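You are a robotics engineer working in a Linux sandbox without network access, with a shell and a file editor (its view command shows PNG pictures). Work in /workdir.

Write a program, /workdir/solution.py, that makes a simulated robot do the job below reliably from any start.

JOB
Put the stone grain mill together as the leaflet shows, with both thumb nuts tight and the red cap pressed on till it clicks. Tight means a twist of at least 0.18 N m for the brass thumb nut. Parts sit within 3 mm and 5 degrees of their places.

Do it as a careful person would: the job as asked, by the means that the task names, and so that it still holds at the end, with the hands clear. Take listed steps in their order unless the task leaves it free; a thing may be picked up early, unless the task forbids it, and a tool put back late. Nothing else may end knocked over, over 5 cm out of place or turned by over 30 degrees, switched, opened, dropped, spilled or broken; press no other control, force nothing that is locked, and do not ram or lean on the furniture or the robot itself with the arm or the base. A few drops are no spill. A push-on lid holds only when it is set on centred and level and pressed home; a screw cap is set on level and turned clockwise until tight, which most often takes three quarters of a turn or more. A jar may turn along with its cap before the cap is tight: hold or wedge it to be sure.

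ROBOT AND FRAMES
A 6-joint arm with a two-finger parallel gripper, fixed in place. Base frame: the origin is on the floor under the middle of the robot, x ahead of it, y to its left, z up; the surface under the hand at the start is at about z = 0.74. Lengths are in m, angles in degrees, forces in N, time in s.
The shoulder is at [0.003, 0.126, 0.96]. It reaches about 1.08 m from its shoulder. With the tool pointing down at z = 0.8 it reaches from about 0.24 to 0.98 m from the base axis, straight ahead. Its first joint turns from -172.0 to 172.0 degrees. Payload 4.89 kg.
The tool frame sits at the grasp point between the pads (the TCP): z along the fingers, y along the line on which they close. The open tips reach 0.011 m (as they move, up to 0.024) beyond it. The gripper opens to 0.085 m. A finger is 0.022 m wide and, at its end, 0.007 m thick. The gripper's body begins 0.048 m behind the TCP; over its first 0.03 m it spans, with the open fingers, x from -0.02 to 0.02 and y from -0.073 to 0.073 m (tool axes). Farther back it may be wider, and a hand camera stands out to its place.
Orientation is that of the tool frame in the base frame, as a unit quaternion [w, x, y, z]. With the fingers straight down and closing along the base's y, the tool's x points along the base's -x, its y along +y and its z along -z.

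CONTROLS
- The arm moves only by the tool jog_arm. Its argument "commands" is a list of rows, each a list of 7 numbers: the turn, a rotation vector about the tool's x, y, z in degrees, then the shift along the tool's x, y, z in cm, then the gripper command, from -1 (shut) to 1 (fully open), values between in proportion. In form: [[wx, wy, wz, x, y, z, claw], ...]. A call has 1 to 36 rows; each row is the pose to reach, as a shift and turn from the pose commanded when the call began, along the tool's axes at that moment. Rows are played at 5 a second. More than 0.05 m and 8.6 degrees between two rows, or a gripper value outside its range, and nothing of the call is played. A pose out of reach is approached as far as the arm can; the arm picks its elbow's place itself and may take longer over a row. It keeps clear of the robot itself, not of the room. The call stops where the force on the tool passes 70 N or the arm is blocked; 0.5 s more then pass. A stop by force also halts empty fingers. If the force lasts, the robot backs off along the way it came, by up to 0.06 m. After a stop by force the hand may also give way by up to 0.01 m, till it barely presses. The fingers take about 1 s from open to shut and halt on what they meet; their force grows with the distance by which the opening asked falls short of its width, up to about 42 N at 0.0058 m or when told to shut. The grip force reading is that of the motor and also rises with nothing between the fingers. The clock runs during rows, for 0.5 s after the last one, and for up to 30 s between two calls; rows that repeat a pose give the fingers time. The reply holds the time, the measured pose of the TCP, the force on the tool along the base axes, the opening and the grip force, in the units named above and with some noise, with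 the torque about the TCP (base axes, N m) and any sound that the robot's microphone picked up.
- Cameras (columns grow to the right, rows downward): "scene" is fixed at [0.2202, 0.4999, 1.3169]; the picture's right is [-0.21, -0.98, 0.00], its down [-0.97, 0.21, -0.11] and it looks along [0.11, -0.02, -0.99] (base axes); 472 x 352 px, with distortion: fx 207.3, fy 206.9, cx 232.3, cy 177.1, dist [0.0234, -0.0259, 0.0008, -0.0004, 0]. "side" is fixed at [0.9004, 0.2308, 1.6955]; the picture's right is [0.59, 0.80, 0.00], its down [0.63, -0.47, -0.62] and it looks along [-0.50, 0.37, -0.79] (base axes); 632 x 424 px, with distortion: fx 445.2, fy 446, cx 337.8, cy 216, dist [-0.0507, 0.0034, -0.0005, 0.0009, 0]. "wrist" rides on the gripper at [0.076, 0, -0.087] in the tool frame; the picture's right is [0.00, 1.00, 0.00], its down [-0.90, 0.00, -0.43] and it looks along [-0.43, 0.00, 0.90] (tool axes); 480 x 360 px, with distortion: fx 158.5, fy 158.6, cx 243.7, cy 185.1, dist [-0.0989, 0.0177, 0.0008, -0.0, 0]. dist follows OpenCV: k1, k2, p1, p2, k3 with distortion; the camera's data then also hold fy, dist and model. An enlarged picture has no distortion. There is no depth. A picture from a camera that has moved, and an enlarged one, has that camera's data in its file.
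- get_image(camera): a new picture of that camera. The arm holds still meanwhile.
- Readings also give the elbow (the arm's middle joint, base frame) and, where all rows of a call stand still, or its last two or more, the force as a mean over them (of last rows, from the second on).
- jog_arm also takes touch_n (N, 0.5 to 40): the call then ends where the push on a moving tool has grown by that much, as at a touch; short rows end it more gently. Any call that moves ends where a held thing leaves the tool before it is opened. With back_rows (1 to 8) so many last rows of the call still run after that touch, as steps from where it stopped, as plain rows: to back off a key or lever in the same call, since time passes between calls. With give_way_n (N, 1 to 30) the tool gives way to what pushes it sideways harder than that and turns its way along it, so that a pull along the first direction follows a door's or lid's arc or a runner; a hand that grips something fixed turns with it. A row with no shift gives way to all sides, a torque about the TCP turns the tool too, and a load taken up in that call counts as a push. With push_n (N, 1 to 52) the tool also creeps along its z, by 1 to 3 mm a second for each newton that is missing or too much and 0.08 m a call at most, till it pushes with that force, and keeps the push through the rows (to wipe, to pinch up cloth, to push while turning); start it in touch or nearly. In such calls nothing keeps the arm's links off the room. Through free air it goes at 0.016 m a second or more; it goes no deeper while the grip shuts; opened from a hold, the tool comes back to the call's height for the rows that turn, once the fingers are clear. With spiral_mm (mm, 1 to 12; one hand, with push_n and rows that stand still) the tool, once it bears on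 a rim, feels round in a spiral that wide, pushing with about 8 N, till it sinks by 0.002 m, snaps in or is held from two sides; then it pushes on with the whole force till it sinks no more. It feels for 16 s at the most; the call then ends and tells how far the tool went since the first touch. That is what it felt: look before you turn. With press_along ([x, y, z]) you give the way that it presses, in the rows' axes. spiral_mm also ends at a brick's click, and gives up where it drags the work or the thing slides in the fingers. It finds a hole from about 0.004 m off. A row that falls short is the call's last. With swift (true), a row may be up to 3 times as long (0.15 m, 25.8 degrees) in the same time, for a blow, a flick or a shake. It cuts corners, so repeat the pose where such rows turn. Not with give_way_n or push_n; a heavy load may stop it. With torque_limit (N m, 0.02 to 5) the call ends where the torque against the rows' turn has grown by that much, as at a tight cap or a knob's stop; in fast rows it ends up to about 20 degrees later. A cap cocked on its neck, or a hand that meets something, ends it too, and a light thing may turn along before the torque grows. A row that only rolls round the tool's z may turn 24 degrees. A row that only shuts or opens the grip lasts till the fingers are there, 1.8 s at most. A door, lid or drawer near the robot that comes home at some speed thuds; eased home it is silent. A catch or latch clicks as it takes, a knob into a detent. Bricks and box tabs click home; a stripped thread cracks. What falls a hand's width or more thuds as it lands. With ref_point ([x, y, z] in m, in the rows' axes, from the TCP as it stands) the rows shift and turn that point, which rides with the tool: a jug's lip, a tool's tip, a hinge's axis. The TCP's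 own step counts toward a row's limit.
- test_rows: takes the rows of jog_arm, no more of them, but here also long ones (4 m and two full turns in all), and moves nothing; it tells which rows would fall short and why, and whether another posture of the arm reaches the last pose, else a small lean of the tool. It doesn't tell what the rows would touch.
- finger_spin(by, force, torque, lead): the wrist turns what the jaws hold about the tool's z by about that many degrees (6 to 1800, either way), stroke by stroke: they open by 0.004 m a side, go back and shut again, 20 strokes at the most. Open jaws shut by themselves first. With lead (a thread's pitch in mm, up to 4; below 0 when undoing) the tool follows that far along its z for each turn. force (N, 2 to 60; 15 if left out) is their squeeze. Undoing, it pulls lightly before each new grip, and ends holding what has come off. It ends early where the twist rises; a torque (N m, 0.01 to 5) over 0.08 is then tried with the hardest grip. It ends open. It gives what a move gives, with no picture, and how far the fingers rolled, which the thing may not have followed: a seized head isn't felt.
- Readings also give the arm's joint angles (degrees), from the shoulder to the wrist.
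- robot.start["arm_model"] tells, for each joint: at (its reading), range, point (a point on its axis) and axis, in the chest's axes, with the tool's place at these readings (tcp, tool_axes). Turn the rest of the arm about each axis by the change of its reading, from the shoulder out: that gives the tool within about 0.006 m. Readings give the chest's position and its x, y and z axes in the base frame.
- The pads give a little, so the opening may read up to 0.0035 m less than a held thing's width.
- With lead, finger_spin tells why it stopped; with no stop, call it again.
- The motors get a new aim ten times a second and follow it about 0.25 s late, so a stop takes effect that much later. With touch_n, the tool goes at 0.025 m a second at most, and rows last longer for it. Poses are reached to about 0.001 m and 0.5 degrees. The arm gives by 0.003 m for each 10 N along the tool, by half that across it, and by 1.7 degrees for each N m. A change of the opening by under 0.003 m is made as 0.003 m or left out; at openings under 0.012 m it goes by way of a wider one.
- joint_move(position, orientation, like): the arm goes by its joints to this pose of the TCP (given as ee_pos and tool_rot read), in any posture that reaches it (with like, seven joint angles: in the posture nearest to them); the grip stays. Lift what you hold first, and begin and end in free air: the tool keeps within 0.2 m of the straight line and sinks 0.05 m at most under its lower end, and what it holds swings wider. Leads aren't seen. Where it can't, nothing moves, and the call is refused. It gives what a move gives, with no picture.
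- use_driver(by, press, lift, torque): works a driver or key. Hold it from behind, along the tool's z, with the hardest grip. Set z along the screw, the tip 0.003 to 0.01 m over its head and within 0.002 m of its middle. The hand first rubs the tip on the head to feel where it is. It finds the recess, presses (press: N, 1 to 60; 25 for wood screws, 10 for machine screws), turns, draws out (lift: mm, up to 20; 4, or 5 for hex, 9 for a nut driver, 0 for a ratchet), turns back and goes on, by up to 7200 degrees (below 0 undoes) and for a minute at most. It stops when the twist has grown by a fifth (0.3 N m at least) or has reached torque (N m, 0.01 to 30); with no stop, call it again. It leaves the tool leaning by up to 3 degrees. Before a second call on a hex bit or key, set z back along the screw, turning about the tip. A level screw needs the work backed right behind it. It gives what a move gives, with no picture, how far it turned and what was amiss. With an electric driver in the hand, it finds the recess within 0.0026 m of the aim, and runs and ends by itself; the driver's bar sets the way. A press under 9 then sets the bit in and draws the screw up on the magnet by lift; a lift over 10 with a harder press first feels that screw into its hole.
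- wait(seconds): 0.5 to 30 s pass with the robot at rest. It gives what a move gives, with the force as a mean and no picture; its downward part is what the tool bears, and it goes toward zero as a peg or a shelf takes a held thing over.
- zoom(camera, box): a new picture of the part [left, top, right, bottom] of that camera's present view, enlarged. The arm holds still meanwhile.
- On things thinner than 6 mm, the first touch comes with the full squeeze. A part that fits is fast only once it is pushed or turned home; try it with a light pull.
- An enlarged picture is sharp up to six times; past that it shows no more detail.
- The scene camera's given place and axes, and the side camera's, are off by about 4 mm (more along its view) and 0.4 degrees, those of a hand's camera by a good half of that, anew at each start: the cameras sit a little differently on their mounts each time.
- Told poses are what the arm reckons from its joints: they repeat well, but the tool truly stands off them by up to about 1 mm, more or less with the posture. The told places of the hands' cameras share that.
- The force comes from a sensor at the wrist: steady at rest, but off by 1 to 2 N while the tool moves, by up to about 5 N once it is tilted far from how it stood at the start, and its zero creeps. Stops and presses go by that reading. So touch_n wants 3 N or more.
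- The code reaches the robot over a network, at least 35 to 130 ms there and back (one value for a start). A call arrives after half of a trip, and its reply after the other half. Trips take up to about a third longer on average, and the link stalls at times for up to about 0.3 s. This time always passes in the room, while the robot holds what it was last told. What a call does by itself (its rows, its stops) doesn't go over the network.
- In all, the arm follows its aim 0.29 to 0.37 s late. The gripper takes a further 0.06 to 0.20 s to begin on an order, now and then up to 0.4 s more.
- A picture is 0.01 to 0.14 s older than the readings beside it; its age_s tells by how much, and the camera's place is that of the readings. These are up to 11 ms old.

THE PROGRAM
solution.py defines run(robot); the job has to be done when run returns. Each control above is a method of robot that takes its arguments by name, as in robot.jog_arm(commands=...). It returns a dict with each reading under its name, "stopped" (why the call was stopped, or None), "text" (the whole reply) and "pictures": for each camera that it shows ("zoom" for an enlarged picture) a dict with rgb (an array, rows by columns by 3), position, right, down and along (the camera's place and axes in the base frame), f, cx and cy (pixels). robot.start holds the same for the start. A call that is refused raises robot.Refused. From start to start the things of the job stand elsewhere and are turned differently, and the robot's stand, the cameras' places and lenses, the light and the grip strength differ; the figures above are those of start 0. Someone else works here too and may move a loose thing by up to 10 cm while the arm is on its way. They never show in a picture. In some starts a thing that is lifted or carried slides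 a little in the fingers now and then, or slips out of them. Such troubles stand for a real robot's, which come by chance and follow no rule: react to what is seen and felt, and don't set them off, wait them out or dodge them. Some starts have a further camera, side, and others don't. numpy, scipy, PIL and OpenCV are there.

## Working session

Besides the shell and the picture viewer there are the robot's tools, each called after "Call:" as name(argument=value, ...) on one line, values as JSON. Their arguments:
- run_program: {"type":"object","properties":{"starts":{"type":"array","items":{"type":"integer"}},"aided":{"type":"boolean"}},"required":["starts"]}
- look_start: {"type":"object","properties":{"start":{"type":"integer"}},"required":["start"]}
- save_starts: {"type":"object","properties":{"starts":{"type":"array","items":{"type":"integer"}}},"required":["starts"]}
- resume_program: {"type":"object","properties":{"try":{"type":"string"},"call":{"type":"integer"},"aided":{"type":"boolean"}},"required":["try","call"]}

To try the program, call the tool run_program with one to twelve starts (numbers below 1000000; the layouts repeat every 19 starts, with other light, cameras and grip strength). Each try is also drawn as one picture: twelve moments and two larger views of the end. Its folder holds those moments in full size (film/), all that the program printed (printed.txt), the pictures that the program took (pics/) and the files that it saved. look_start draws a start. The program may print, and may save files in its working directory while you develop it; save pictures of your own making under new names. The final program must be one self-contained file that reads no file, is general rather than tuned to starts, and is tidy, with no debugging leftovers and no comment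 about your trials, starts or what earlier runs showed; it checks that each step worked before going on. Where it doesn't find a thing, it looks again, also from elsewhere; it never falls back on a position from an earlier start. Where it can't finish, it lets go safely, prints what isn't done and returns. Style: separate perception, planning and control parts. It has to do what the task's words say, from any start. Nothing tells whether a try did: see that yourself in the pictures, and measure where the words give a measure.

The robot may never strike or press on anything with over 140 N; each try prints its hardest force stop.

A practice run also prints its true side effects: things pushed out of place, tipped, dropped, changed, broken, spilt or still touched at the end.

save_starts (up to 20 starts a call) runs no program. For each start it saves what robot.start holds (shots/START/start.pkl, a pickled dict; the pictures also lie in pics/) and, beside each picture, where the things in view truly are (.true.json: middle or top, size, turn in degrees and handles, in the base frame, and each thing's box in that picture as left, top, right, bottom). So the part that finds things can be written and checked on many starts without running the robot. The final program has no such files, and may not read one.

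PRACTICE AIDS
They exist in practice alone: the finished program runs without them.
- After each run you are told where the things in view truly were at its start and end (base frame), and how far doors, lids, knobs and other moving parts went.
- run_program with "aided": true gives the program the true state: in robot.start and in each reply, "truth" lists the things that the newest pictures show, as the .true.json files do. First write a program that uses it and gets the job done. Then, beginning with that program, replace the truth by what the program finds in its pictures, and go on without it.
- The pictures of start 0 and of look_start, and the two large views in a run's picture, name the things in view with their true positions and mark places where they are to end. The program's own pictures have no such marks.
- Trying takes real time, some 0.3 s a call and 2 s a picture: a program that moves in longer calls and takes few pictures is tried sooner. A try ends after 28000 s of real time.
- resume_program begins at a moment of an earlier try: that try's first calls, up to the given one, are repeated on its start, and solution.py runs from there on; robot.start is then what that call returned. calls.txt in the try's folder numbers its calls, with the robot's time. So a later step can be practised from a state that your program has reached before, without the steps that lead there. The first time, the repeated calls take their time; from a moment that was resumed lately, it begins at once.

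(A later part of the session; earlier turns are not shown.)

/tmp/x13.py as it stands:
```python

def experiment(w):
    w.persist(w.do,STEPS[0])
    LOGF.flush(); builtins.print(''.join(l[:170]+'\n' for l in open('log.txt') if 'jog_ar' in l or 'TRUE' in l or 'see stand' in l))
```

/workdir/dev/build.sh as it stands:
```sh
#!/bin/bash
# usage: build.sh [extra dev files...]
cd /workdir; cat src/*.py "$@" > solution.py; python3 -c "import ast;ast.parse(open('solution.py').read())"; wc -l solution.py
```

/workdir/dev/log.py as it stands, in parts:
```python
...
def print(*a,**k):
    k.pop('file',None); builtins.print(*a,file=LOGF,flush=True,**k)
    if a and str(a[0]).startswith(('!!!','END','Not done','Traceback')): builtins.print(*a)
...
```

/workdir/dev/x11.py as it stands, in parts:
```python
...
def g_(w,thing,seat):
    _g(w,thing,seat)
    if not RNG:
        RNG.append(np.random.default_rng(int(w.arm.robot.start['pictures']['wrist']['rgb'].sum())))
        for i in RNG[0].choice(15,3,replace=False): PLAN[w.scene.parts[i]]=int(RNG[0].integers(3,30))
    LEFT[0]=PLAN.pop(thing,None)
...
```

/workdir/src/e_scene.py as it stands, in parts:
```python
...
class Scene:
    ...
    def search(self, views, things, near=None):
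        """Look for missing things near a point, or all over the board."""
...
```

Call:
resume_program(try="046_start218", call=93, aided=true)

```text
start 218: the program ran to its end; ended at 1819 s after 659 calls; force stops 0; side effects: none; picture: runs/047_start218/film.png
truly, at the start (base frame, m): beech mill stand middle [0.355, 0.72, 0.851], turned -94.0 degrees; bronze bush middle [0.368, 0.587, 0.765], turned -102.0 degrees; flat-sided bed stone middle [0.025, 0.655, 0.762], turned 0.0 degrees; steel spindle middle [0.042, 0.77, 0.84], turned 0.0 degrees; white spacer ring middle [0.024, 0.552, 0.756], turned 80.0 degrees; round runner stone middle [0.14, 0.655, 0.768], turned 0.0 degrees; beech casing middle [0.57, 0.745, 0.781], turned 0.0 degrees; copper hopper middle [0.759, 0.748, 0.778], turned -115.0 degrees; dark bridge bar middle [0.58, 0.503, 0.758], turned 179.0 degrees; black crank middle [0.144, 0.77, 0.789], turned 0.0 degrees; flour catcher middle [0.235, 0.507, 0.77], turned -121.0 degrees; black sleeve middle [0.475, 0.773, 0.777], turned -44.0 degrees; black sleeve middle [0.424, 0.59, 0.777], turned -68.0 degrees; brass thumb nut middle [0.727, 0.585, 0.759], turned -151.0 degrees; brass thumb nut middle [0.409, 0.505, 0.759], turned -168.0 degrees; red spindle cap middle [0.611, 0.623, 0.759], turned -174.0 degrees
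truly, at the end (base frame, m): beech mill stand middle [0.378, 0.693, 0.851], turned -94.0 degrees; bronze bush middle [0.377, 0.693, 0.813], turned -142.0 degrees; flat-sided bed stone middle [0.378, 0.693, 0.824], turned -94.0 degrees; steel spindle middle [0.378, 0.693, 0.89], turned -6.0 degrees; white spacer ring middle [0.377, 0.693, 0.83], turned 119.0 degrees; round runner stone middle [0.378, 0.693, 0.851], turned -97.0 degrees; beech casing middle [0.379, 0.694, 0.843], turned 1.0 degrees; copper hopper middle [0.38, 0.694, 0.892], turned -114.0 degrees; dark bridge bar middle [0.378, 0.693, 0.93], turned -94.0 degrees; black crank middle [0.374, 0.647, 0.969], turned -96.0 degrees; flour catcher middle [0.344, 0.695, 0.778], turned -94.0 degrees; black sleeve middle [0.373, 0.625, 0.899], turned -152.0 degrees; black sleeve middle [0.382, 0.762, 0.899], turned -74.0 degrees; brass thumb nut middle [0.383, 0.761, 0.943], turned 174.0 degrees; brass thumb nut middle [0.373, 0.625, 0.943], turned 170.0 degrees; red spindle cap middle [0.378, 0.692, 0.973], turned -172.0 degrees
END real 1161 s, cpu 125, sim 1819 s, calls 752
```

```bash
cd /workdir; cp -r src dev/src_047; python3 - <<'E'
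import glob,re
for f in sorted(glob.glob('runs/03[5-9]*/log.txt')+glob.glob('runs/04[036]*/log.txt')):
    L=open(f).read().split('\n');ph='';
    for i,l in enumerate(L):
        if re.match(r'(pick|place|set_down|inspect|do|put_away) ',l): ph=l; k=i
        if 'left the tool' in l and l.startswith('    #'):
            print(f.split('/')[1],ph[:44].ljust(44),re.search(r'#\d+',l)[0],re.search(r'row \d+',l)[0] if 'row' in l else '',re.search(r'at\[.*?\]',l)[0] if 'at[' in l else '')
E
```

```text
035_start147 pick ['sleeve'] #411 t=833                   #423 row 4 at[ 132.95 -179.86   38.99]
035_start149 pick ['bed stone'] #122 t=268                #137 row 3 at[-355.03  -65.31   34.25]
035_start149 place ['bed stone'] #166 t=370               #167 row 5 at[-353.38  -60.36  153.9 ]
035_start149 place ['thumb nut'] #627 t=1390              #628 row 5 at[  89.57 -105.33  160.48]
035_start149 place ['red cap'] #800 t=1885                #801 row 5 at[ 269.66 -212.01  138.94]
038_start143 place ['runner stone'] #360 t=716            #361 row 5 at[-236.68  -33.05  142.05]
038_start150 place ['hopper'] #363 t=750                  #364 row 4 at[-406.26  -98.53   97.7 ]
038_start150 pick ['thumb nut'] #510 t=1024               #522 row 4 at[-372.44  174.1    36.61]
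038_start150 pick ['thumb nut'] #622 t=1404               #637 row 4 at[-372.52  170.71   48.19]
039_start162 place ['flour catcher'] #115 t=271           #116 row 10 at[ -11.34 -121.62   90.68]
039_start162 place ['hopper'] #408 t=845                  #409 row 4 at[372.05 -27.54 118.39]
039_start162 pick ['thumb nut'] #665 t=1482               #677 row 3 at[ 242.44 -199.3    26.04]
039_start167 pick ['casing'] #295 t=570                   #307 row 6 at[188.68  24.47  49.47]
039_start167 place ['hopper'] #373 t=741                  #374 row 5 at[356.82   6.84 130.47]
039_start171 place ['bed stone'] #161 t=355               #162 row 4 at[393.31   1.15 130.59]
039_start172 pick ['thumb nut'] #560 t=1216               #574 row 4 at[203.34 -78.55  43.77]
039_start172 pick ['crank'] #661 t=1549                   #677 row 2 at[ -59.4  -322.06   26.49]
040_start175 pick ['hopper'] #304 t=640                   #316 row 3 at[-264.06  335.95   31.45]
040_start176 pick ['thumb nut'] #463 t=968                #477 row 2 at[ 313.08 -131.32   23.  ]
040_start180 pick ['bed stone'] #192 t=432                #207 row 3 at[ 136.8  -281.81   32.71]
040_start180 place ['runner stone'] #345 t=713            #346 row 8 at[  55.8  -232.19  207.37]
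040_start180 place ['bridge bar'] #589 t=1188             #590 row 7 at[152.1  204.42 139.51]
040_start183 pick ['sleeve'] #372 t=804                   #385 row 6 at[ 134.21 -283.25   50.63]
040_start183 place ['crank'] #686 t=1700                  #687 row 6 at[-215.75  -35.27  170.31]
040_start184 place ['bronze bush'] #118 t=265             #119 row 4 at[ 71.04 106.47 122.28]
040_start185 place ['casing'] #284 t=599                  #285 row 4 at[242.31 -66.83 125.44]
040_start185 place ['thumb nut'] #568 t=1290              #569 row 12 at[ 279.04 -104.61  252.61]
043_start202 place ['bed stone'] #138 t=299               #139 row 6 at[-282.51 -150.62  172.78]
043_start205 place ['thumb nut'] #487 t=948               #488 row 10 at[ 245.41 -106.25  142.12]
043_start205 pick ['crank'] #645 t=1535                   #661 row 3 at[-219.55  101.51   35.19]
043_start206 pick ['bed stone'] #119 t=270                #133 row 6 at[-355.58  -65.37   48.73]
043_start208 pick ['thumb nut'] #438 t=902                #451 row 6 at[ 297.53 -222.89   49.15]
043_start208 set_down [] #670 t=1701                      #671 row 5 at[-311.81   84.29  100.06]
043_start209 place ['runner stone'] #269 t=560            #270 row 12 at[155.89 -17.59 201.33]
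043_start209 pick ['crank'] #680 t=1647                   #695 row 3 at[ 326.73 -110.43   35.1 ]
043_start210 pick ['hopper'] #330 t=694                   #342 row 6 at[  2.04 283.1   48.41]
043_start211 pick ['bronze bush'] #86 t=208               #101 row 4 at[-118.33  -24.8    40.62]
043_start212 place ['bridge bar'] #463 t=932              #464 row 8 at[288.03 -26.91 210.69]
043_start212 place ['thumb nut'] #536 t=1073              #537 row 4 at[311.34 -72.39  94.81]
046_start218 pick ['bronze bush'] #78 t=215               #91 row 4 at[106.18  -1.5   43.13]
```

```bash
cd /workdir; sed -e 's/RNG\[0\].choice(15,3,replace=False)/RNG[0].choice(15,5,replace=False,p=np.array([1,3,1,3,2,1,1,1,2,2,2,2,2,3,2])\/28)/' -e 's/integers(3,30)/integers(3,17)/' dev/x11.py > dev/x13.py; cat dev/x13.py | head -12; dev/build.sh dev/log.py dev/x13.py
```

```text
# forced drops while carrying
RNG=[];PLAN={};LEFT=[None]
_g=Worker.grasp
def g_(w,thing,seat):
    _g(w,thing,seat)
    if not RNG:
        RNG.append(np.random.default_rng(int(w.arm.robot.start['pictures']['wrist']['rgb'].sum())))
        for i in RNG[0].choice(15,5,replace=False,p=np.array([1,3,1,3,2,1,1,1,2,2,2,2,2,3,2])/28): PLAN[w.scene.parts[i]]=int(RNG[0].integers(3,17))
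    LEFT[0]=PLAN.pop(thing,None)
Worker.grasp=g_
_f=Arm.follow
2614 solution.py
```

Call:
run_program(starts=[221,222,223,224,225,226,227,228,229,230,231,232], aided=true)

```text
start 221: the program ran to its end; ended at 2202 s after 869 calls; force stops 0; side effects: none; picture: runs/048_start221/film.png
truly, at the start (base frame, m): beech mill stand middle [0.267, 0.788, 0.851], turned -4.0 degrees; bronze bush middle [0.378, 0.648, 0.765], turned 164.0 degrees; flat-sided bed stone middle [-0.025, 0.655, 0.762], turned 0.0 degrees; steel spindle middle [-0.008, 0.77, 0.84], turned 0.0 degrees; white spacer ring middle [-0.009, 0.536, 0.756], turned -106.0 degrees; round runner stone middle [0.09, 0.655, 0.768], turned 0.0 degrees; beech casing middle [0.532, 0.726, 0.781], turned 111.0 degrees; copper hopper middle [0.692, 0.715, 0.778], turned 148.0 degrees; dark bridge bar middle [0.509, 0.56, 0.758], turned -65.0 degrees; black crank middle [0.169, 0.62, 0.764], turned -94.0 degrees; flour catcher middle [0.266, 0.559, 0.77], turned -176.0 degrees; black sleeve middle [0.38, 0.496, 0.777], turned 137.0 degrees; black sleeve middle [0.349, 0.596, 0.777], turned 77.0 degrees; brass thumb nut middle [0.636, 0.524, 0.759], turned 49.0 degrees; brass thumb nut middle [0.686, 0.557, 0.759], turned -1.0 degrees; red spindle cap middle [0.317, 0.653, 0.759], turned 145.0 degrees
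truly, at the end (base frame, m): beech mill stand middle [0.267, 0.788, 0.851], turned -4.0 degrees; bronze bush middle [0.267, 0.788, 0.813], turned 170.0 degrees; flat-sided bed stone middle [0.267, 0.788, 0.824], turned -4.0 degrees; steel spindle middle [0.268, 0.788, 0.89], turned -6.0 degrees; white spacer ring middle [0.267, 0.788, 0.83], turned -50.0 degrees; round runner stone middle [0.268, 0.789, 0.851], turned 174.0 degrees; beech casing middle [0.267, 0.787, 0.843], turned 108.0 degrees; copper hopper middle [0.267, 0.786, 0.892], turned 148.0 degrees; dark bridge bar middle [0.268, 0.788, 0.93], turned 176.0 degrees; black crank middle [0.314, 0.784, 0.969], turned -6.0 degrees; flour catcher middle [0.265, 0.754, 0.778], turned -4.0 degrees; black sleeve middle [0.2, 0.793, 0.899], turned 144.0 degrees; black sleeve middle [0.335, 0.783, 0.899], turned 74.0 degrees; brass thumb nut middle [0.335, 0.783, 0.943], turned 18.0 degrees; brass thumb nut middle [0.199, 0.793, 0.943], turned -34.0 degrees; red spindle cap middle [0.269, 0.788, 0.973], turned 149.0 degrees
!!! FORCED DROP bronze bush [-0.4  -0.93 89.99]
!!! SETBACK the bronze bush isn't seen in its place #117
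!!! FORCED DROP hopper [406.64 -32.92  99.86]
!!! SETBACK forced #357
!!! SETBACK the part has slipped out of the fingers #384
!!! FORCED DROP sleeve [ 134.02 -283.04   50.84]
!!! SETBACK forced #445
!!! FORCED DROP bridge bar [ 249.55 -196.83  135.91]
!!! SETBACK forced #547
!!! FORCED DROP crank [ -86.69 -110.5   117.18]
!!! SETBACK forced #741
!!! SETBACK the crank isn't where it was #788
END real 2540 s, cpu 359, sim 2202 s, calls 869

start 222: the program ran to its end; ended at 2337 s after 976 calls; force stops 0; side effects: none; picture: runs/048_start222/film.png
truly, at the start (base frame, m): beech mill stand middle [0.332, 0.534, 0.851], turned -178.0 degrees; bronze bush middle [0.266, 0.425, 0.765], turned -85.0 degrees; flat-sided bed stone middle [-0.021, 0.366, 0.762], turned -155.0 degrees; steel spindle middle [-0.008, 0.62, 0.84], turned 0.0 degrees; white spacer ring middle [0.049, 0.366, 0.756], turned -89.0 degrees; round runner stone middle [0.09, 0.505, 0.768], turned 0.0 degrees; beech casing middle [0.671, 0.587, 0.781], turned 93.0 degrees; copper hopper middle [0.678, 0.378, 0.778], turned 81.0 degrees; dark bridge bar middle [0.59, 0.485, 0.758], turned 0.0 degrees; black crank middle [0.144, 0.666, 0.758], turned -9.0 degrees; flour catcher middle [0.158, 0.341, 0.77], turned -101.0 degrees; black sleeve middle [0.525, 0.572, 0.777], turned -106.0 degrees; black sleeve middle [0.277, 0.353, 0.777], turned -64.0 degrees; brass thumb nut middle [0.357, 0.411, 0.759], turned 81.0 degrees; brass thumb nut middle [0.566, 0.396, 0.759], turned -179.0 degrees; red spindle cap middle [0.501, 0.405, 0.759], turned -176.0 degrees
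truly, at the end (base frame, m): beech mill stand middle [0.332, 0.534, 0.851], turned -178.0 degrees; bronze bush middle [0.332, 0.533, 0.813], turned -18.0 degrees; flat-sided bed stone middle [0.332, 0.533, 0.824], turned -178.0 degrees; steel spindle middle [0.332, 0.533, 0.89], turned 86.0 degrees; white spacer ring middle [0.332, 0.534, 0.83], turned 106.0 degrees; round runner stone middle [0.333, 0.533, 0.851], turned -4.0 degrees; beech casing middle [0.333, 0.534, 0.843], turned 83.0 degrees; copper hopper middle [0.333, 0.535, 0.892], turned 83.0 degrees; dark bridge bar middle [0.332, 0.534, 0.93], turned 2.0 degrees; black crank middle [0.287, 0.536, 0.97], turned 176.0 degrees; flour catcher middle [0.33, 0.569, 0.778], turned -178.0 degrees; black sleeve middle [0.264, 0.531, 0.899], turned -113.0 degrees; black sleeve middle [0.4, 0.536, 0.899], turned -62.0 degrees; brass thumb nut middle [0.4, 0.536, 0.943], turned 34.0 degrees; brass thumb nut middle [0.264, 0.531, 0.943], turned 161.0 degrees; red spindle cap middle [0.332, 0.533, 0.973], turned -177.0 degrees
!!! FORCED DROP bronze bush [ 70.45 106.52  48.  ]
!!! SETBACK forced #103
!!! FORCED DROP bed stone [359.86 152.83  48.75]
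!!! SETBACK forced #200
!!! FORCED DROP spindle [104.21 -55.1   97.69]
!!! SETBACK forced #262
!!! SETBACK there is no room to take the spindle #281
!!! SETBACK there is no room to take the spindle #287
!!! SETBACK no way is found to move the spindle #294
!!! SETBACK there is no room to take the spindle #311
!!! SETBACK there is no room to take the spindle #348
!!! FORCED DROP thumb nut [-40.15  83.65 187.59]
!!! SETBACK forced #773
!!! FORCED DROP crank [234.97 -43.65 105.82]
!!! SETBACK forced #869
END real 2894 s, cpu 496, sim 2337 s, calls 976

start 223: the program ran to its end; ended at 1961 s after 785 calls; force stops 0; side effects: none; picture: runs/048_start223/film.png
truly, at the start (base frame, m): beech mill stand middle [0.272, 0.708, 0.851], turned 13.0 degrees; bronze bush middle [0.337, 0.474, 0.765], turned -60.0 degrees; flat-sided bed stone middle [-0.025, 0.605, 0.762], turned 0.0 degrees; steel spindle middle [-0.008, 0.72, 0.84], turned 0.0 degrees; white spacer ring middle [0.055, 0.483, 0.756], turned -23.0 degrees; round runner stone middle [0.09, 0.605, 0.768], turned 0.0 degrees; beech casing middle [0.52, 0.695, 0.781], turned 0.0 degrees; copper hopper middle [0.714, 0.72, 0.778], turned 14.0 degrees; dark bridge bar middle [0.626, 0.597, 0.758], turned -14.0 degrees; black crank middle [0.094, 0.72, 0.789], turned 0.0 degrees; flour catcher middle [0.267, 0.544, 0.77], turned -93.0 degrees; black sleeve middle [0.184, 0.46, 0.777], turned -151.0 degrees; black sleeve middle [0.443, 0.564, 0.777], turned -103.0 degrees; brass thumb nut middle [0.602, 0.67, 0.759], turned 28.0 degrees; brass thumb nut middle [0.697, 0.507, 0.759], turned 10.0 degrees; red spindle cap middle [0.431, 0.46, 0.759], turned 110.0 degrees
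truly, at the end (base frame, m): beech mill stand middle [0.272, 0.708, 0.851], turned 13.0 degrees; bronze bush middle [0.272, 0.707, 0.813], turned -62.0 degrees; flat-sided bed stone middle [0.272, 0.708, 0.824], turned 14.0 degrees; steel spindle middle [0.272, 0.708, 0.89], turned 14.0 degrees; white spacer ring middle [0.272, 0.708, 0.83], turned -180.0 degrees; round runner stone middle [0.271, 0.707, 0.851], turned -166.0 degrees; beech casing middle [0.272, 0.707, 0.843], turned 25.0 degrees; copper hopper middle [0.271, 0.706, 0.892], turned 14.0 degrees; dark bridge bar middle [0.271, 0.708, 0.93], turned 13.0 degrees; black crank middle [0.316, 0.72, 0.969], turned 14.0 degrees; flour catcher middle [0.28, 0.674, 0.778], turned 13.0 degrees; black sleeve middle [0.206, 0.692, 0.899], turned -125.0 degrees; black sleeve middle [0.338, 0.723, 0.899], turned -103.0 degrees; brass thumb nut middle [0.206, 0.692, 0.943], turned -7.0 degrees; brass thumb nut middle [0.339, 0.723, 0.943], turned -15.0 degrees; red spindle cap middle [0.272, 0.708, 0.973], turned 108.0 degrees
!!! FORCED DROP white ring [-262.77 -169.16  289.74]
!!! SETBACK forced #210
!!! FORCED DROP casing [193.24 -48.06 219.76]
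!!! SETBACK forced #314
!!! FORCED DROP sleeve [-112.55 -167.08  122.72]
!!! SETBACK forced #450
!!! FORCED DROP thumb nut [ 344.88 -255.24  104.05]
!!! SETBACK forced #544
!!! FORCED DROP thumb nut [ 314.03 -109.26   48.71]
!!! SETBACK forced #639
END real 2257 s, cpu 286, sim 1961 s, calls 785

start 224: the program ran to its end; ended at 2369 s after 934 calls; force stops 0; side effects: none; picture: runs/048_start224/film.png
truly, at the start (base frame, m): beech mill stand middle [0.38, 0.62, 0.851], turned 0.0 degrees; bronze bush middle [0.254, 0.68, 0.765], turned -3.0 degrees; flat-sided bed stone middle [0.025, 0.555, 0.762], turned 0.0 degrees; steel spindle middle [0.042, 0.67, 0.84], turned 0.0 degrees; white spacer ring middle [-0.017, 0.457, 0.756], turned -170.0 degrees; round runner stone middle [0.14, 0.555, 0.768], turned 0.0 degrees; beech casing middle [0.57, 0.645, 0.781], turned 0.0 degrees; copper hopper middle [0.737, 0.63, 0.778], turned 26.0 degrees; dark bridge bar middle [0.532, 0.5, 0.758], turned -178.0 degrees; black crank middle [0.159, 0.676, 0.787], turned -93.0 degrees; flour catcher middle [0.23, 0.397, 0.77], turned -24.0 degrees; black sleeve middle [0.384, 0.517, 0.777], turned 54.0 degrees; black sleeve middle [0.406, 0.419, 0.777], turned 93.0 degrees; brass thumb nut middle [0.534, 0.387, 0.759], turned 135.0 degrees; brass thumb nut middle [0.723, 0.413, 0.759], turned -95.0 degrees; red spindle cap middle [0.35, 0.396, 0.759], turned -143.0 degrees
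truly, at the end (base frame, m): beech mill stand middle [0.38, 0.62, 0.851], turned 0.0 degrees; flat-sided bed stone middle [0.381, 0.62, 0.824], turned 0.0 degrees; steel spindle middle [0.381, 0.62, 0.89], turned 1.0 degrees; white spacer ring middle [0.38, 0.62, 0.83], turned 15.0 degrees; round runner stone middle [0.38, 0.62, 0.851], turned 0.0 degrees; beech casing middle [0.38, 0.62, 0.843], turned 4.0 degrees; copper hopper middle [0.38, 0.62, 0.892], turned 21.0 degrees; dark bridge bar middle [0.381, 0.62, 0.93], turned 180.0 degrees; black crank middle [0.428, 0.62, 0.969], turned 1.0 degrees; flour catcher middle [0.38, 0.585, 0.778], turned -1.0 degrees; black sleeve middle [0.312, 0.621, 0.899], turned -1.0 degrees; black sleeve middle [0.448, 0.62, 0.899], turned 105.0 degrees; brass thumb nut middle [0.448, 0.62, 0.943], turned 117.0 degrees; brass thumb nut middle [0.312, 0.62, 0.943], turned -118.0 degrees; red spindle cap middle [0.382, 0.62, 0.973], turned -143.0 degrees; grain mill board middle [0.38, 0.55, 0.746], turned 0.0 degrees
!!! FORCED DROP sleeve [-44.1  -97.5   90.97]
!!! SETBACK forced #46
!!! FORCED DROP flour catcher [ -36.75 -139.72   94.37]
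!!! SETBACK forced #99
!!! SETBACK the fingers missed the bronze bush #175
!!! FORCED DROP casing [188.91  26.01  49.8 ]
!!! SETBACK forced #392
!!! SETBACK the part has slipped out of the fingers #494
!!! FORCED DROP sleeve [  26.09 -202.06  129.74]
!!! SETBACK forced #523
!!! SETBACK the part has slipped out of the fingers #663
!!! FORCED DROP red cap [ -28.74 -224.07  130.91]
!!! SETBACK forced #886
END real 2702 s, cpu 372, sim 2369 s, calls 934

start 225: the program ran to its end; ended at 2145 s after 837 calls; force stops 0; side effects: none; picture: runs/048_start225/film.png
truly, at the start (base frame, m): beech mill stand middle [0.38, 0.62, 0.851], turned 0.0 degrees; bronze bush middle [0.235, 0.539, 0.765], turned 77.0 degrees; flat-sided bed stone middle [0.025, 0.555, 0.762], turned 0.0 degrees; steel spindle middle [0.042, 0.67, 0.84], turned 0.0 degrees; white spacer ring middle [0.13, 0.44, 0.756], turned 0.0 degrees; round runner stone middle [0.14, 0.555, 0.768], turned 0.0 degrees; beech casing middle [0.57, 0.645, 0.781], turned 0.0 degrees; copper hopper middle [0.715, 0.645, 0.778], turned 0.0 degrees; dark bridge bar middle [0.626, 0.56, 0.758], turned -175.0 degrees; black crank middle [0.144, 0.67, 0.789], turned 0.0 degrees; flour catcher middle [0.364, 0.446, 0.77], turned -112.0 degrees; black sleeve middle [0.516, 0.477, 0.777], turned -28.0 degrees; black sleeve middle [0.26, 0.498, 0.777], turned 100.0 degrees; brass thumb nut middle [0.674, 0.472, 0.759], turned 95.0 degrees; brass thumb nut middle [0.468, 0.513, 0.759], turned 131.0 degrees; red spindle cap middle [0.642, 0.404, 0.759], turned 25.0 degrees
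truly, at the end (base frame, m): beech mill stand middle [0.38, 0.62, 0.851], turned 0.0 degrees; bronze bush middle [0.38, 0.62, 0.813], turned 75.0 degrees; flat-sided bed stone middle [0.381, 0.62, 0.824], turned 0.0 degrees; steel spindle middle [0.38, 0.62, 0.89], turned 0.0 degrees; white spacer ring middle [0.38, 0.62, 0.83], turned -164.0 degrees; round runner stone middle [0.38, 0.62, 0.851], turned -1.0 degrees; beech casing middle [0.38, 0.62, 0.843], turned -6.0 degrees; copper hopper middle [0.38, 0.619, 0.892], turned -14.0 degrees; dark bridge bar middle [0.38, 0.619, 0.93], turned -180.0 degrees; black crank middle [0.426, 0.62, 0.969], turned 0.0 degrees; flour catcher middle [0.38, 0.586, 0.778], turned 0.0 degrees; black sleeve middle [0.312, 0.62, 0.899], turned -102.0 degrees; black sleeve middle [0.448, 0.62, 0.899], turned 100.0 degrees; brass thumb nut middle [0.448, 0.62, 0.943], turned 72.0 degrees; brass thumb nut middle [0.312, 0.62, 0.943], turned 88.0 degrees; red spindle cap middle [0.38, 0.619, 0.973], turned 43.0 degrees
!!! FORCED DROP bronze bush [-146.3   -79.96  209.7 ]
!!! SETBACK forced #96
!!! FORCED DROP hopper [ 92.05  24.28 220.53]
!!! SETBACK forced #345
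!!! FORCED DROP sleeve [ 68.05   0.67 215.17]
!!! SETBACK the sleeve isn't seen in its place #424
!!! FORCED DROP thumb nut [  87.11 -107.26   49.79]
!!! SETBACK forced #652
!!! FORCED DROP red cap [ 267.69 -214.24  204.38]
!!! SETBACK forced #790
END real 2597 s, cpu 352, sim 2145 s, calls 837

start 226: the program ran to its end; ended at 2361 s after 932 calls; force stops 0; side effects: none; picture: runs/048_start226/film.png
truly, at the start (base frame, m): beech mill stand middle [0.26, 0.634, 0.851], turned -179.0 degrees; bronze bush middle [0.341, 0.469, 0.765], turned 19.0 degrees; flat-sided bed stone middle [-0.025, 0.605, 0.762], turned 0.0 degrees; steel spindle middle [-0.008, 0.72, 0.84], turned 0.0 degrees; white spacer ring middle [0.022, 0.482, 0.756], turned -78.0 degrees; round runner stone middle [0.09, 0.605, 0.768], turned 0.0 degrees; beech casing middle [0.52, 0.695, 0.781], turned 0.0 degrees; copper hopper middle [0.685, 0.729, 0.778], turned 5.0 degrees; dark bridge bar middle [0.59, 0.585, 0.758], turned 0.0 degrees; black crank middle [0.094, 0.72, 0.789], turned 0.0 degrees; flour catcher middle [0.185, 0.495, 0.77], turned 0.0 degrees; black sleeve middle [0.462, 0.546, 0.777], turned -71.0 degrees; black sleeve middle [0.245, 0.483, 0.777], turned -122.0 degrees; brass thumb nut middle [0.494, 0.502, 0.759], turned 115.0 degrees; brass thumb nut middle [0.635, 0.456, 0.759], turned 57.0 degrees; red spindle cap middle [0.375, 0.692, 0.759], turned 87.0 degrees
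truly, at the end (base frame, m): beech mill stand middle [0.26, 0.634, 0.851], turned -179.0 degrees; bronze bush middle [0.26, 0.634, 0.813], turned 28.0 degrees; flat-sided bed stone middle [0.259, 0.634, 0.824], turned 2.0 degrees; steel spindle middle [0.26, 0.634, 0.89], turned 1.0 degrees; white spacer ring middle [0.26, 0.635, 0.83], turned 78.0 degrees; round runner stone middle [0.26, 0.634, 0.851], turned 2.0 degrees; beech casing middle [0.26, 0.635, 0.843], turned -7.0 degrees; copper hopper middle [0.26, 0.634, 0.892], turned 6.0 degrees; dark bridge bar middle [0.26, 0.634, 0.93], turned 1.0 degrees; black crank middle [0.214, 0.633, 0.969], turned -179.0 degrees; flour catcher middle [0.26, 0.669, 0.778], turned -179.0 degrees; black sleeve middle [0.328, 0.635, 0.899], turned -74.0 degrees; black sleeve middle [0.192, 0.633, 0.899], turned -130.0 degrees; brass thumb nut middle [0.328, 0.635, 0.943], turned 96.0 degrees; brass thumb nut middle [0.192, 0.633, 0.943], turned 36.0 degrees; red spindle cap middle [0.26, 0.634, 0.973], turned 91.0 degrees
!!! SETBACK the part has slipped out of the fingers #78
!!! SETBACK things aren't where they were #199
!!! FORCED DROP spindle [267.34 -91.28  52.91]
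!!! SETBACK forced #279
!!! FORCED DROP white ring [239.41 133.51 177.56]
!!! SETBACK forced #343
!!! SETBACK the part has slipped out of the fingers #482
!!! FORCED DROP bridge bar [-176.72    6.29  229.93]
!!! SETBACK forced #614
!!! FORCED DROP thumb nut [-136.68   40.72  169.29]
!!! SETBACK forced #753
!!! FORCED DROP red cap [-77.34 -40.68 222.17]
!!! SETBACK forced #885
END real 2697 s, cpu 409, sim 2361 s, calls 932

start 227: the program ran to its end; ended at 2712 s after 1079 calls; force stops 0; side effects: none; picture: runs/048_start227/film.png
truly, at the start (base frame, m): beech mill stand middle [0.403, 0.68, 0.851], turned 23.0 degrees; bronze bush middle [0.164, 0.525, 0.765], turned 140.0 degrees; flat-sided bed stone middle [0.025, 0.655, 0.762], turned 0.0 degrees; steel spindle middle [0.042, 0.77, 0.84], turned 0.0 degrees; white spacer ring middle [0.067, 0.558, 0.756], turned -167.0 degrees; round runner stone middle [0.14, 0.655, 0.768], turned 0.0 degrees; beech casing middle [0.57, 0.745, 0.781], turned 0.0 degrees; copper hopper middle [0.718, 0.76, 0.778], turned 18.0 degrees; dark bridge bar middle [0.64, 0.635, 0.758], turned 0.0 degrees; black crank middle [0.258, 0.731, 0.764], turned 132.0 degrees; flour catcher middle [0.301, 0.535, 0.77], turned 90.0 degrees; black sleeve middle [0.626, 0.671, 0.777], turned -82.0 degrees; black sleeve middle [0.637, 0.572, 0.777], turned -166.0 degrees; brass thumb nut middle [0.763, 0.588, 0.759], turned -104.0 degrees; brass thumb nut middle [0.754, 0.635, 0.759], turned 114.0 degrees; red spindle cap middle [0.432, 0.494, 0.759], turned 107.0 degrees
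truly, at the end (base frame, m): beech mill stand middle [0.403, 0.68, 0.851], turned 22.0 degrees; bronze bush middle [0.404, 0.68, 0.813], turned 105.0 degrees; flat-sided bed stone middle [0.404, 0.68, 0.824], turned 23.0 degrees; steel spindle middle [0.404, 0.68, 0.89], turned 23.0 degrees; white spacer ring middle [0.403, 0.68, 0.83], turned -145.0 degrees; round runner stone middle [0.404, 0.679, 0.851], turned -157.0 degrees; beech casing middle [0.402, 0.681, 0.843], turned 4.0 degrees; copper hopper middle [0.402, 0.681, 0.892], turned 54.0 degrees; dark bridge bar middle [0.403, 0.679, 0.93], turned 22.0 degrees; black crank middle [0.446, 0.698, 0.969], turned 23.0 degrees; flour catcher middle [0.416, 0.649, 0.778], turned 23.0 degrees; black sleeve middle [0.34, 0.655, 0.899], turned -113.0 degrees; black sleeve middle [0.466, 0.706, 0.899], turned 175.0 degrees; brass thumb nut middle [0.466, 0.706, 0.943], turned -125.0 degrees; brass thumb nut middle [0.34, 0.654, 0.943], turned 107.0 degrees; red spindle cap middle [0.404, 0.68, 0.973], turned 106.0 degrees
!!! FORCED DROP bronze bush [-259.13  -41.93  213.83]
!!! SETBACK forced #100
!!! SETBACK the part has slipped out of the fingers #132
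!!! SETBACK the part has slipped out of the fingers #232
!!! SETBACK the spindle isn't seen in the fingers #255
!!! FORCED DROP white ring [-134.94   32.86  186.33]
!!! SETBACK forced #327
!!! SETBACK things aren't where they were #353
!!! SETBACK the part has slipped out of the fingers #419
!!! FORCED DROP sleeve [ 68.3    0.64 215.26]
!!! SETBACK the sleeve isn't seen in its place #565
!!! FORCED DROP sleeve [136.3  -97.98 146.21]
!!! SETBACK forced #594
!!! FORCED DROP bridge bar [150.4  -83.3  223.68]
!!! SETBACK forced #695
!!! SETBACK the part has slipped out of the fingers #726
!!! SETBACK the part has slipped out of the fingers #756
END real 3256 s, cpu 570, sim 2712 s, calls 1079

start 228: the program ran to its end; ended at 2026 s after 837 calls; force stops 0; side effects: none; picture: runs/048_start228/film.png
truly, at the start (base frame, m): beech mill stand middle [0.369, 0.494, 0.851], turned 177.0 degrees; bronze bush middle [0.223, 0.62, 0.765], turned -113.0 degrees; flat-sided bed stone middle [-0.025, 0.505, 0.762], turned 0.0 degrees; steel spindle middle [-0.008, 0.62, 0.84], turned 0.0 degrees; white spacer ring middle [0.017, 0.368, 0.756], turned 167.0 degrees; round runner stone middle [0.09, 0.505, 0.768], turned 0.0 degrees; beech casing middle [0.52, 0.595, 0.781], turned 0.0 degrees; copper hopper middle [0.691, 0.593, 0.778], turned -80.0 degrees; dark bridge bar middle [0.547, 0.341, 0.758], turned 179.0 degrees; black crank middle [0.094, 0.62, 0.789], turned 0.0 degrees; flour catcher middle [0.216, 0.361, 0.77], turned 179.0 degrees; black sleeve middle [0.308, 0.382, 0.777], turned 83.0 degrees; black sleeve middle [0.388, 0.593, 0.777], turned 47.0 degrees; brass thumb nut middle [0.351, 0.353, 0.759], turned 159.0 degrees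; brass thumb nut middle [0.604, 0.499, 0.759], turned 165.0 degrees; red spindle cap middle [0.511, 0.4, 0.759], turned -58.0 degrees
truly, at the end (base frame, m): beech mill stand middle [0.369, 0.494, 0.851], turned 177.0 degrees; bronze bush middle [0.369, 0.494, 0.813], turned -122.0 degrees; flat-sided bed stone middle [0.369, 0.494, 0.824], turned -3.0 degrees; steel spindle middle [0.37, 0.494, 0.89], turned -4.0 degrees; white spacer ring middle [0.369, 0.494, 0.83], turned 12.0 degrees; round runner stone middle [0.369, 0.494, 0.851], turned -4.0 degrees; beech casing middle [0.37, 0.495, 0.843], turned -7.0 degrees; copper hopper middle [0.37, 0.496, 0.892], turned -85.0 degrees; dark bridge bar middle [0.37, 0.494, 0.93], turned 177.0 degrees; black crank middle [0.324, 0.498, 0.97], turned 176.0 degrees; flour catcher middle [0.371, 0.527, 0.778], turned 177.0 degrees; black sleeve middle [0.437, 0.491, 0.899], turned 72.0 degrees; black sleeve middle [0.302, 0.498, 0.899], turned 46.0 degrees; brass thumb nut middle [0.301, 0.497, 0.943], turned 137.0 degrees; brass thumb nut middle [0.437, 0.49, 0.943], turned 133.0 degrees; red spindle cap middle [0.369, 0.494, 0.973], turned -67.0 degrees
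!!! FORCED DROP bronze bush [ 60.7  -57.88 170.49]
!!! SETBACK forced #126
!!! FORCED DROP white ring [345.19 136.72 203.48]
!!! SETBACK forced #281
!!! FORCED DROP runner stone [256.23  -2.39 212.58]
!!! SETBACK forced #349
!!! FORCED DROP casing [-145.07 -105.26  141.91]
!!! SETBACK forced #416
!!! FORCED DROP red cap [-146.49   86.09  210.37]
!!! SETBACK forced #789
END real 2434 s, cpu 314, sim 2026 s, calls 837

start 229: the program ran to its end; ended at 2189 s after 886 calls; force stops 0; side effects: none; picture: runs/048_start229/film.png
truly, at the start (base frame, m): beech mill stand middle [0.472, 0.671, 0.851], turned -88.0 degrees; bronze bush middle [0.311, 0.726, 0.765], turned -136.0 degrees; flat-sided bed stone middle [0.075, 0.605, 0.762], turned 0.0 degrees; steel spindle middle [0.092, 0.72, 0.84], turned 0.0 degrees; white spacer ring middle [0.136, 0.503, 0.756], turned 111.0 degrees; round runner stone middle [0.19, 0.605, 0.768], turned 0.0 degrees; beech casing middle [0.62, 0.695, 0.781], turned 0.0 degrees; copper hopper middle [0.756, 0.677, 0.778], turned 71.0 degrees; dark bridge bar middle [0.69, 0.585, 0.758], turned 0.0 degrees; black crank middle [0.194, 0.72, 0.789], turned 0.0 degrees; flour catcher middle [0.288, 0.516, 0.77], turned 0.0 degrees; black sleeve middle [0.745, 0.488, 0.777], turned -156.0 degrees; black sleeve middle [0.597, 0.486, 0.777], turned 104.0 degrees; brass thumb nut middle [0.4, 0.465, 0.759], turned 158.0 degrees; brass thumb nut middle [0.777, 0.532, 0.759], turned -49.0 degrees; red spindle cap middle [0.292, 0.639, 0.759], turned -11.0 degrees
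truly, at the end (base frame, m): beech mill stand middle [0.472, 0.671, 0.851], turned -88.0 degrees; bronze bush middle [0.473, 0.671, 0.813], turned -45.0 degrees; flat-sided bed stone middle [0.473, 0.671, 0.824], turned -88.0 degrees; steel spindle middle [0.473, 0.671, 0.89], turned 0.0 degrees; white spacer ring middle [0.473, 0.67, 0.83], turned 110.0 degrees; round runner stone middle [0.473, 0.671, 0.851], turned 90.0 degrees; beech casing middle [0.473, 0.672, 0.843], turned 7.0 degrees; copper hopper middle [0.474, 0.672, 0.892], turned 72.0 degrees; dark bridge bar middle [0.472, 0.671, 0.93], turned 92.0 degrees; black crank middle [0.473, 0.625, 0.969], turned -90.0 degrees; flour catcher middle [0.439, 0.669, 0.778], turned -88.0 degrees; black sleeve middle [0.475, 0.603, 0.899], turned -147.0 degrees; black sleeve middle [0.47, 0.739, 0.899], turned 107.0 degrees; brass thumb nut middle [0.475, 0.603, 0.943], turned 135.0 degrees; brass thumb nut middle [0.47, 0.739, 0.943], turned -82.0 degrees; red spindle cap middle [0.473, 0.671, 0.973], turned -15.0 degrees
!!! SETBACK the part has slipped out of the fingers #128
!!! FORCED DROP spindle [ -50.88 -154.38   96.85]
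!!! SETBACK forced #258
!!! FORCED DROP runner stone [  53.59 -282.7   227.7 ]
!!! SETBACK forced #361
!!! FORCED DROP sleeve [ 57.22  92.98 148.69]
!!! SETBACK forced #532
!!! FORCED DROP bridge bar [ 46.45 135.71 174.48]
!!! SETBACK forced #598
!!! FORCED DROP crank [ -60.58 -323.13   53.77]
!!! SETBACK forced #809
END real 2687 s, cpu 410, sim 2189 s, calls 886

start 230: the program ran to its end; ended at 2348 s after 903 calls; force stops 0; side effects: none; picture: runs/048_start230/film.png
truly, at the start (base frame, m): beech mill stand middle [0.33, 0.57, 0.851], turned 0.0 degrees; bronze bush middle [0.212, 0.545, 0.765], turned -46.0 degrees; flat-sided bed stone middle [0.007, 0.371, 0.762], turned 74.0 degrees; steel spindle middle [-0.008, 0.62, 0.84], turned 0.0 degrees; white spacer ring middle [0.078, 0.37, 0.756], turned -27.0 degrees; round runner stone middle [0.09, 0.505, 0.768], turned 0.0 degrees; beech casing middle [0.532, 0.622, 0.781], turned 107.0 degrees; copper hopper middle [0.711, 0.57, 0.778], turned 43.0 degrees; dark bridge bar middle [0.679, 0.451, 0.758], turned -170.0 degrees; black crank middle [0.12, 0.618, 0.787], turned -74.0 degrees; flour catcher middle [0.32, 0.413, 0.77], turned -58.0 degrees; black sleeve middle [0.21, 0.608, 0.777], turned 65.0 degrees; black sleeve middle [0.417, 0.346, 0.777], turned 15.0 degrees; brass thumb nut middle [0.538, 0.461, 0.759], turned -115.0 degrees; brass thumb nut middle [0.543, 0.36, 0.759], turned 133.0 degrees; red spindle cap middle [0.212, 0.371, 0.759], turned 131.0 degrees
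truly, at the end (base frame, m): beech mill stand middle [0.33, 0.57, 0.851], turned 0.0 degrees; bronze bush middle [0.33, 0.57, 0.813], turned 0.0 degrees; flat-sided bed stone middle [0.33, 0.57, 0.824], turned 0.0 degrees; steel spindle middle [0.33, 0.57, 0.89], turned 0.0 degrees; white spacer ring middle [0.329, 0.57, 0.83], turned 165.0 degrees; round runner stone middle [0.33, 0.57, 0.851], turned 1.0 degrees; beech casing middle [0.331, 0.57, 0.843], turned 112.0 degrees; copper hopper middle [0.33, 0.57, 0.892], turned 46.0 degrees; dark bridge bar middle [0.33, 0.57, 0.93], turned -180.0 degrees; black crank middle [0.376, 0.571, 0.969], turned 0.0 degrees; flour catcher middle [0.33, 0.535, 0.778], turned 0.0 degrees; black sleeve middle [0.262, 0.57, 0.899], turned 65.0 degrees; black sleeve middle [0.398, 0.57, 0.899], turned 8.0 degrees; brass thumb nut middle [0.398, 0.57, 0.943], turned -138.0 degrees; brass thumb nut middle [0.262, 0.57, 0.943], turned 98.0 degrees; red spindle cap middle [0.331, 0.571, 0.973], turned 135.0 degrees
!!! FORCED DROP flour catcher [  -0.65 -119.76   89.6 ]
!!! SETBACK forced #49
!!! SETBACK the part has slipped out of the fingers #75
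!!! FORCED DROP bronze bush [  0.74  -0.83 209.04]
!!! SETBACK the bronze bush isn't seen in its place #170
!!! FORCED DROP sleeve [-120.03   37.71   48.77]
!!! SETBACK forced #500
!!! FORCED DROP thumb nut [ 222.86 -205.4   136.37]
!!! SETBACK forced #667
!!! FORCED DROP crank [-221.42  102.45  180.82]
!!! SETBACK forced #769
!!! SETBACK the part has slipped out of the fingers #825
END real 2818 s, cpu 486, sim 2348 s, calls 903

start 231: the program ran to its end; ended at 2162 s after 864 calls; force stops 0; side effects: none; picture: runs/048_start231/film.png
truly, at the start (base frame, m): beech mill stand middle [0.311, 0.711, 0.851], turned -10.0 degrees; bronze bush middle [0.445, 0.63, 0.765], turned -144.0 degrees; flat-sided bed stone middle [-0.025, 0.655, 0.762], turned 0.0 degrees; steel spindle middle [-0.008, 0.77, 0.84], turned 0.0 degrees; white spacer ring middle [-0.029, 0.551, 0.756], turned -55.0 degrees; round runner stone middle [0.09, 0.655, 0.768], turned 0.0 degrees; beech casing middle [0.495, 0.768, 0.781], turned -9.0 degrees; copper hopper middle [0.665, 0.745, 0.778], turned 0.0 degrees; dark bridge bar middle [0.59, 0.635, 0.758], turned 0.0 degrees; black crank middle [0.094, 0.77, 0.789], turned 0.0 degrees; flour catcher middle [0.308, 0.522, 0.77], turned -21.0 degrees; black sleeve middle [0.399, 0.58, 0.777], turned -177.0 degrees; black sleeve middle [0.485, 0.675, 0.777], turned -89.0 degrees; brass thumb nut middle [0.611, 0.581, 0.759], turned 21.0 degrees; brass thumb nut middle [0.514, 0.589, 0.759], turned -146.0 degrees; red spindle cap middle [0.421, 0.498, 0.759], turned -34.0 degrees
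truly, at the end (base frame, m): beech mill stand middle [0.311, 0.711, 0.851], turned -10.0 degrees; bronze bush middle [0.312, 0.711, 0.813], turned -147.0 degrees; flat-sided bed stone middle [0.312, 0.711, 0.824], turned -10.0 degrees; steel spindle middle [0.312, 0.71, 0.89], turned 169.0 degrees; white spacer ring middle [0.311, 0.711, 0.83], turned -17.0 degrees; round runner stone middle [0.312, 0.711, 0.851], turned 168.0 degrees; beech casing middle [0.312, 0.71, 0.843], turned -14.0 degrees; copper hopper middle [0.313, 0.71, 0.892], turned 8.0 degrees; dark bridge bar middle [0.312, 0.71, 0.93], turned -10.0 degrees; black crank middle [0.357, 0.701, 0.969], turned -11.0 degrees; flour catcher middle [0.306, 0.676, 0.778], turned -10.0 degrees; black sleeve middle [0.244, 0.723, 0.899], turned -43.0 degrees; black sleeve middle [0.378, 0.698, 0.899], turned -35.0 degrees; brass thumb nut middle [0.378, 0.699, 0.943], turned -2.0 degrees; brass thumb nut middle [0.245, 0.723, 0.943], turned -179.0 degrees; red spindle cap middle [0.312, 0.71, 0.973], turned -32.0 degrees
!!! FORCED DROP spindle [-160.97   20.49  211.2 ]
!!! SETBACK forced #176
!!! FORCED DROP sleeve [ 108.84 -113.52  169.44]
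!!! SETBACK forced #395
!!! SETBACK the part has slipped out of the fingers #425
!!! FORCED DROP bridge bar [290.47 -22.36 164.07]
!!! SETBACK forced #554
!!! FORCED DROP thumb nut [224.78 -80.95 227.14]
!!! SETBACK forced #685
!!! FORCED DROP crank [-269.06   12.22   53.78]
!!! SETBACK forced #784
END real 2555 s, cpu 413, sim 2162 s, calls 864

start 232: the program ran to its end; ended at 2208 s after 902 calls; force stops 0; side effects: none; picture: runs/048_start232/film.png
truly, at the start (base frame, m): beech mill stand middle [0.482, 0.404, 0.851], turned -97.0 degrees; bronze bush middle [0.345, 0.61, 0.765], turned 87.0 degrees; flat-sided bed stone middle [0.125, 0.505, 0.762], turned 0.0 degrees; steel spindle middle [0.142, 0.62, 0.84], turned 0.0 degrees; white spacer ring middle [0.096, 0.386, 0.756], turned 110.0 degrees; round runner stone middle [0.24, 0.505, 0.768], turned 0.0 degrees; beech casing middle [0.683, 0.616, 0.781], turned -122.0 degrees; copper hopper middle [0.85, 0.622, 0.778], turned -92.0 degrees; dark bridge bar middle [0.74, 0.485, 0.758], turned 0.0 degrees; black crank middle [0.471, 0.565, 0.764], turned 45.0 degrees; flour catcher middle [0.302, 0.352, 0.77], turned 79.0 degrees; black sleeve middle [0.622, 0.499, 0.777], turned -71.0 degrees; black sleeve middle [0.584, 0.523, 0.777], turned -8.0 degrees; brass thumb nut middle [0.829, 0.357, 0.759], turned -81.0 degrees; brass thumb nut middle [0.607, 0.434, 0.759], turned -89.0 degrees; red spindle cap middle [0.759, 0.337, 0.759], turned 27.0 degrees
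truly, at the end (base frame, m): beech mill stand middle [0.482, 0.404, 0.851], turned -97.0 degrees; bronze bush middle [0.482, 0.404, 0.813], turned -71.0 degrees; flat-sided bed stone middle [0.482, 0.404, 0.824], turned -97.0 degrees; steel spindle middle [0.482, 0.404, 0.89], turned -3.0 degrees; white spacer ring middle [0.482, 0.404, 0.83], turned 149.0 degrees; round runner stone middle [0.483, 0.405, 0.851], turned 88.0 degrees; beech casing middle [0.482, 0.404, 0.843], turned -118.0 degrees; copper hopper middle [0.483, 0.404, 0.892], turned -115.0 degrees; dark bridge bar middle [0.482, 0.404, 0.93], turned 83.0 degrees; black crank middle [0.479, 0.358, 0.969], turned -93.0 degrees; flour catcher middle [0.448, 0.408, 0.778], turned -98.0 degrees; black sleeve middle [0.491, 0.471, 0.899], turned -76.0 degrees; black sleeve middle [0.474, 0.336, 0.899], turned -29.0 degrees; brass thumb nut middle [0.473, 0.337, 0.943], turned -110.0 degrees; brass thumb nut middle [0.491, 0.471, 0.943], turned -120.0 degrees; red spindle cap middle [0.482, 0.404, 0.973], turned 30.0 degrees
!!! SETBACK the fingers missed the bronze bush #97
!!! FORCED DROP bronze bush [ -97.4  -167.63  168.83]
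!!! SETBACK forced #126
!!! FORCED DROP spindle [-109.92 -153.18   96.58]
!!! SETBACK forced #275
!!! FORCED DROP runner stone [ -45.29 -119.22  219.38]
!!! SETBACK forced #377
!!! FORCED DROP bridge bar [-113.45  246.04   49.88]
!!! SETBACK forced #583
!!! FORCED DROP thumb nut [-47.55 120.22 130.79]
!!! SETBACK forced #721
END real 2586 s, cpu 376, sim 2208 s, calls 902
```

```bash
cd /workdir; ls; wc -l src/*; grep "TRUE bronze" runs/048_start224/log.txt | tail -5; ls runs | tail -20
```

```text
all_truth.txt
dev
m1.png
m2.png
m3.png
pics
runs
shots
solution.py
src
start0
    10 src/0_head.py
   202 src/a_geometry.py
   212 src/b_shapes.py
   221 src/c_vision.py
   178 src/d_search.py
   377 src/e_scene.py
   114 src/f_kinematics.py
   524 src/g_planner.py
   113 src/h_arm.py
   296 src/i_worker.py
   224 src/j_job.py
  2471 total
  TRUE bronze bush [ 0.  0. 61.] foot 48 yaw -23.0 tilt 0 | stand [0.38, 0.62, 0.851] 0.0
046_start214
046_start215
046_start216
046_start217
046_start218
046_start219
046_start220
047_start218
048_start221
048_start222
048_start223
048_start224
048_start225
048_start226
048_start227
048_start228
048_start229
048_start230
048_start231
048_start232
```

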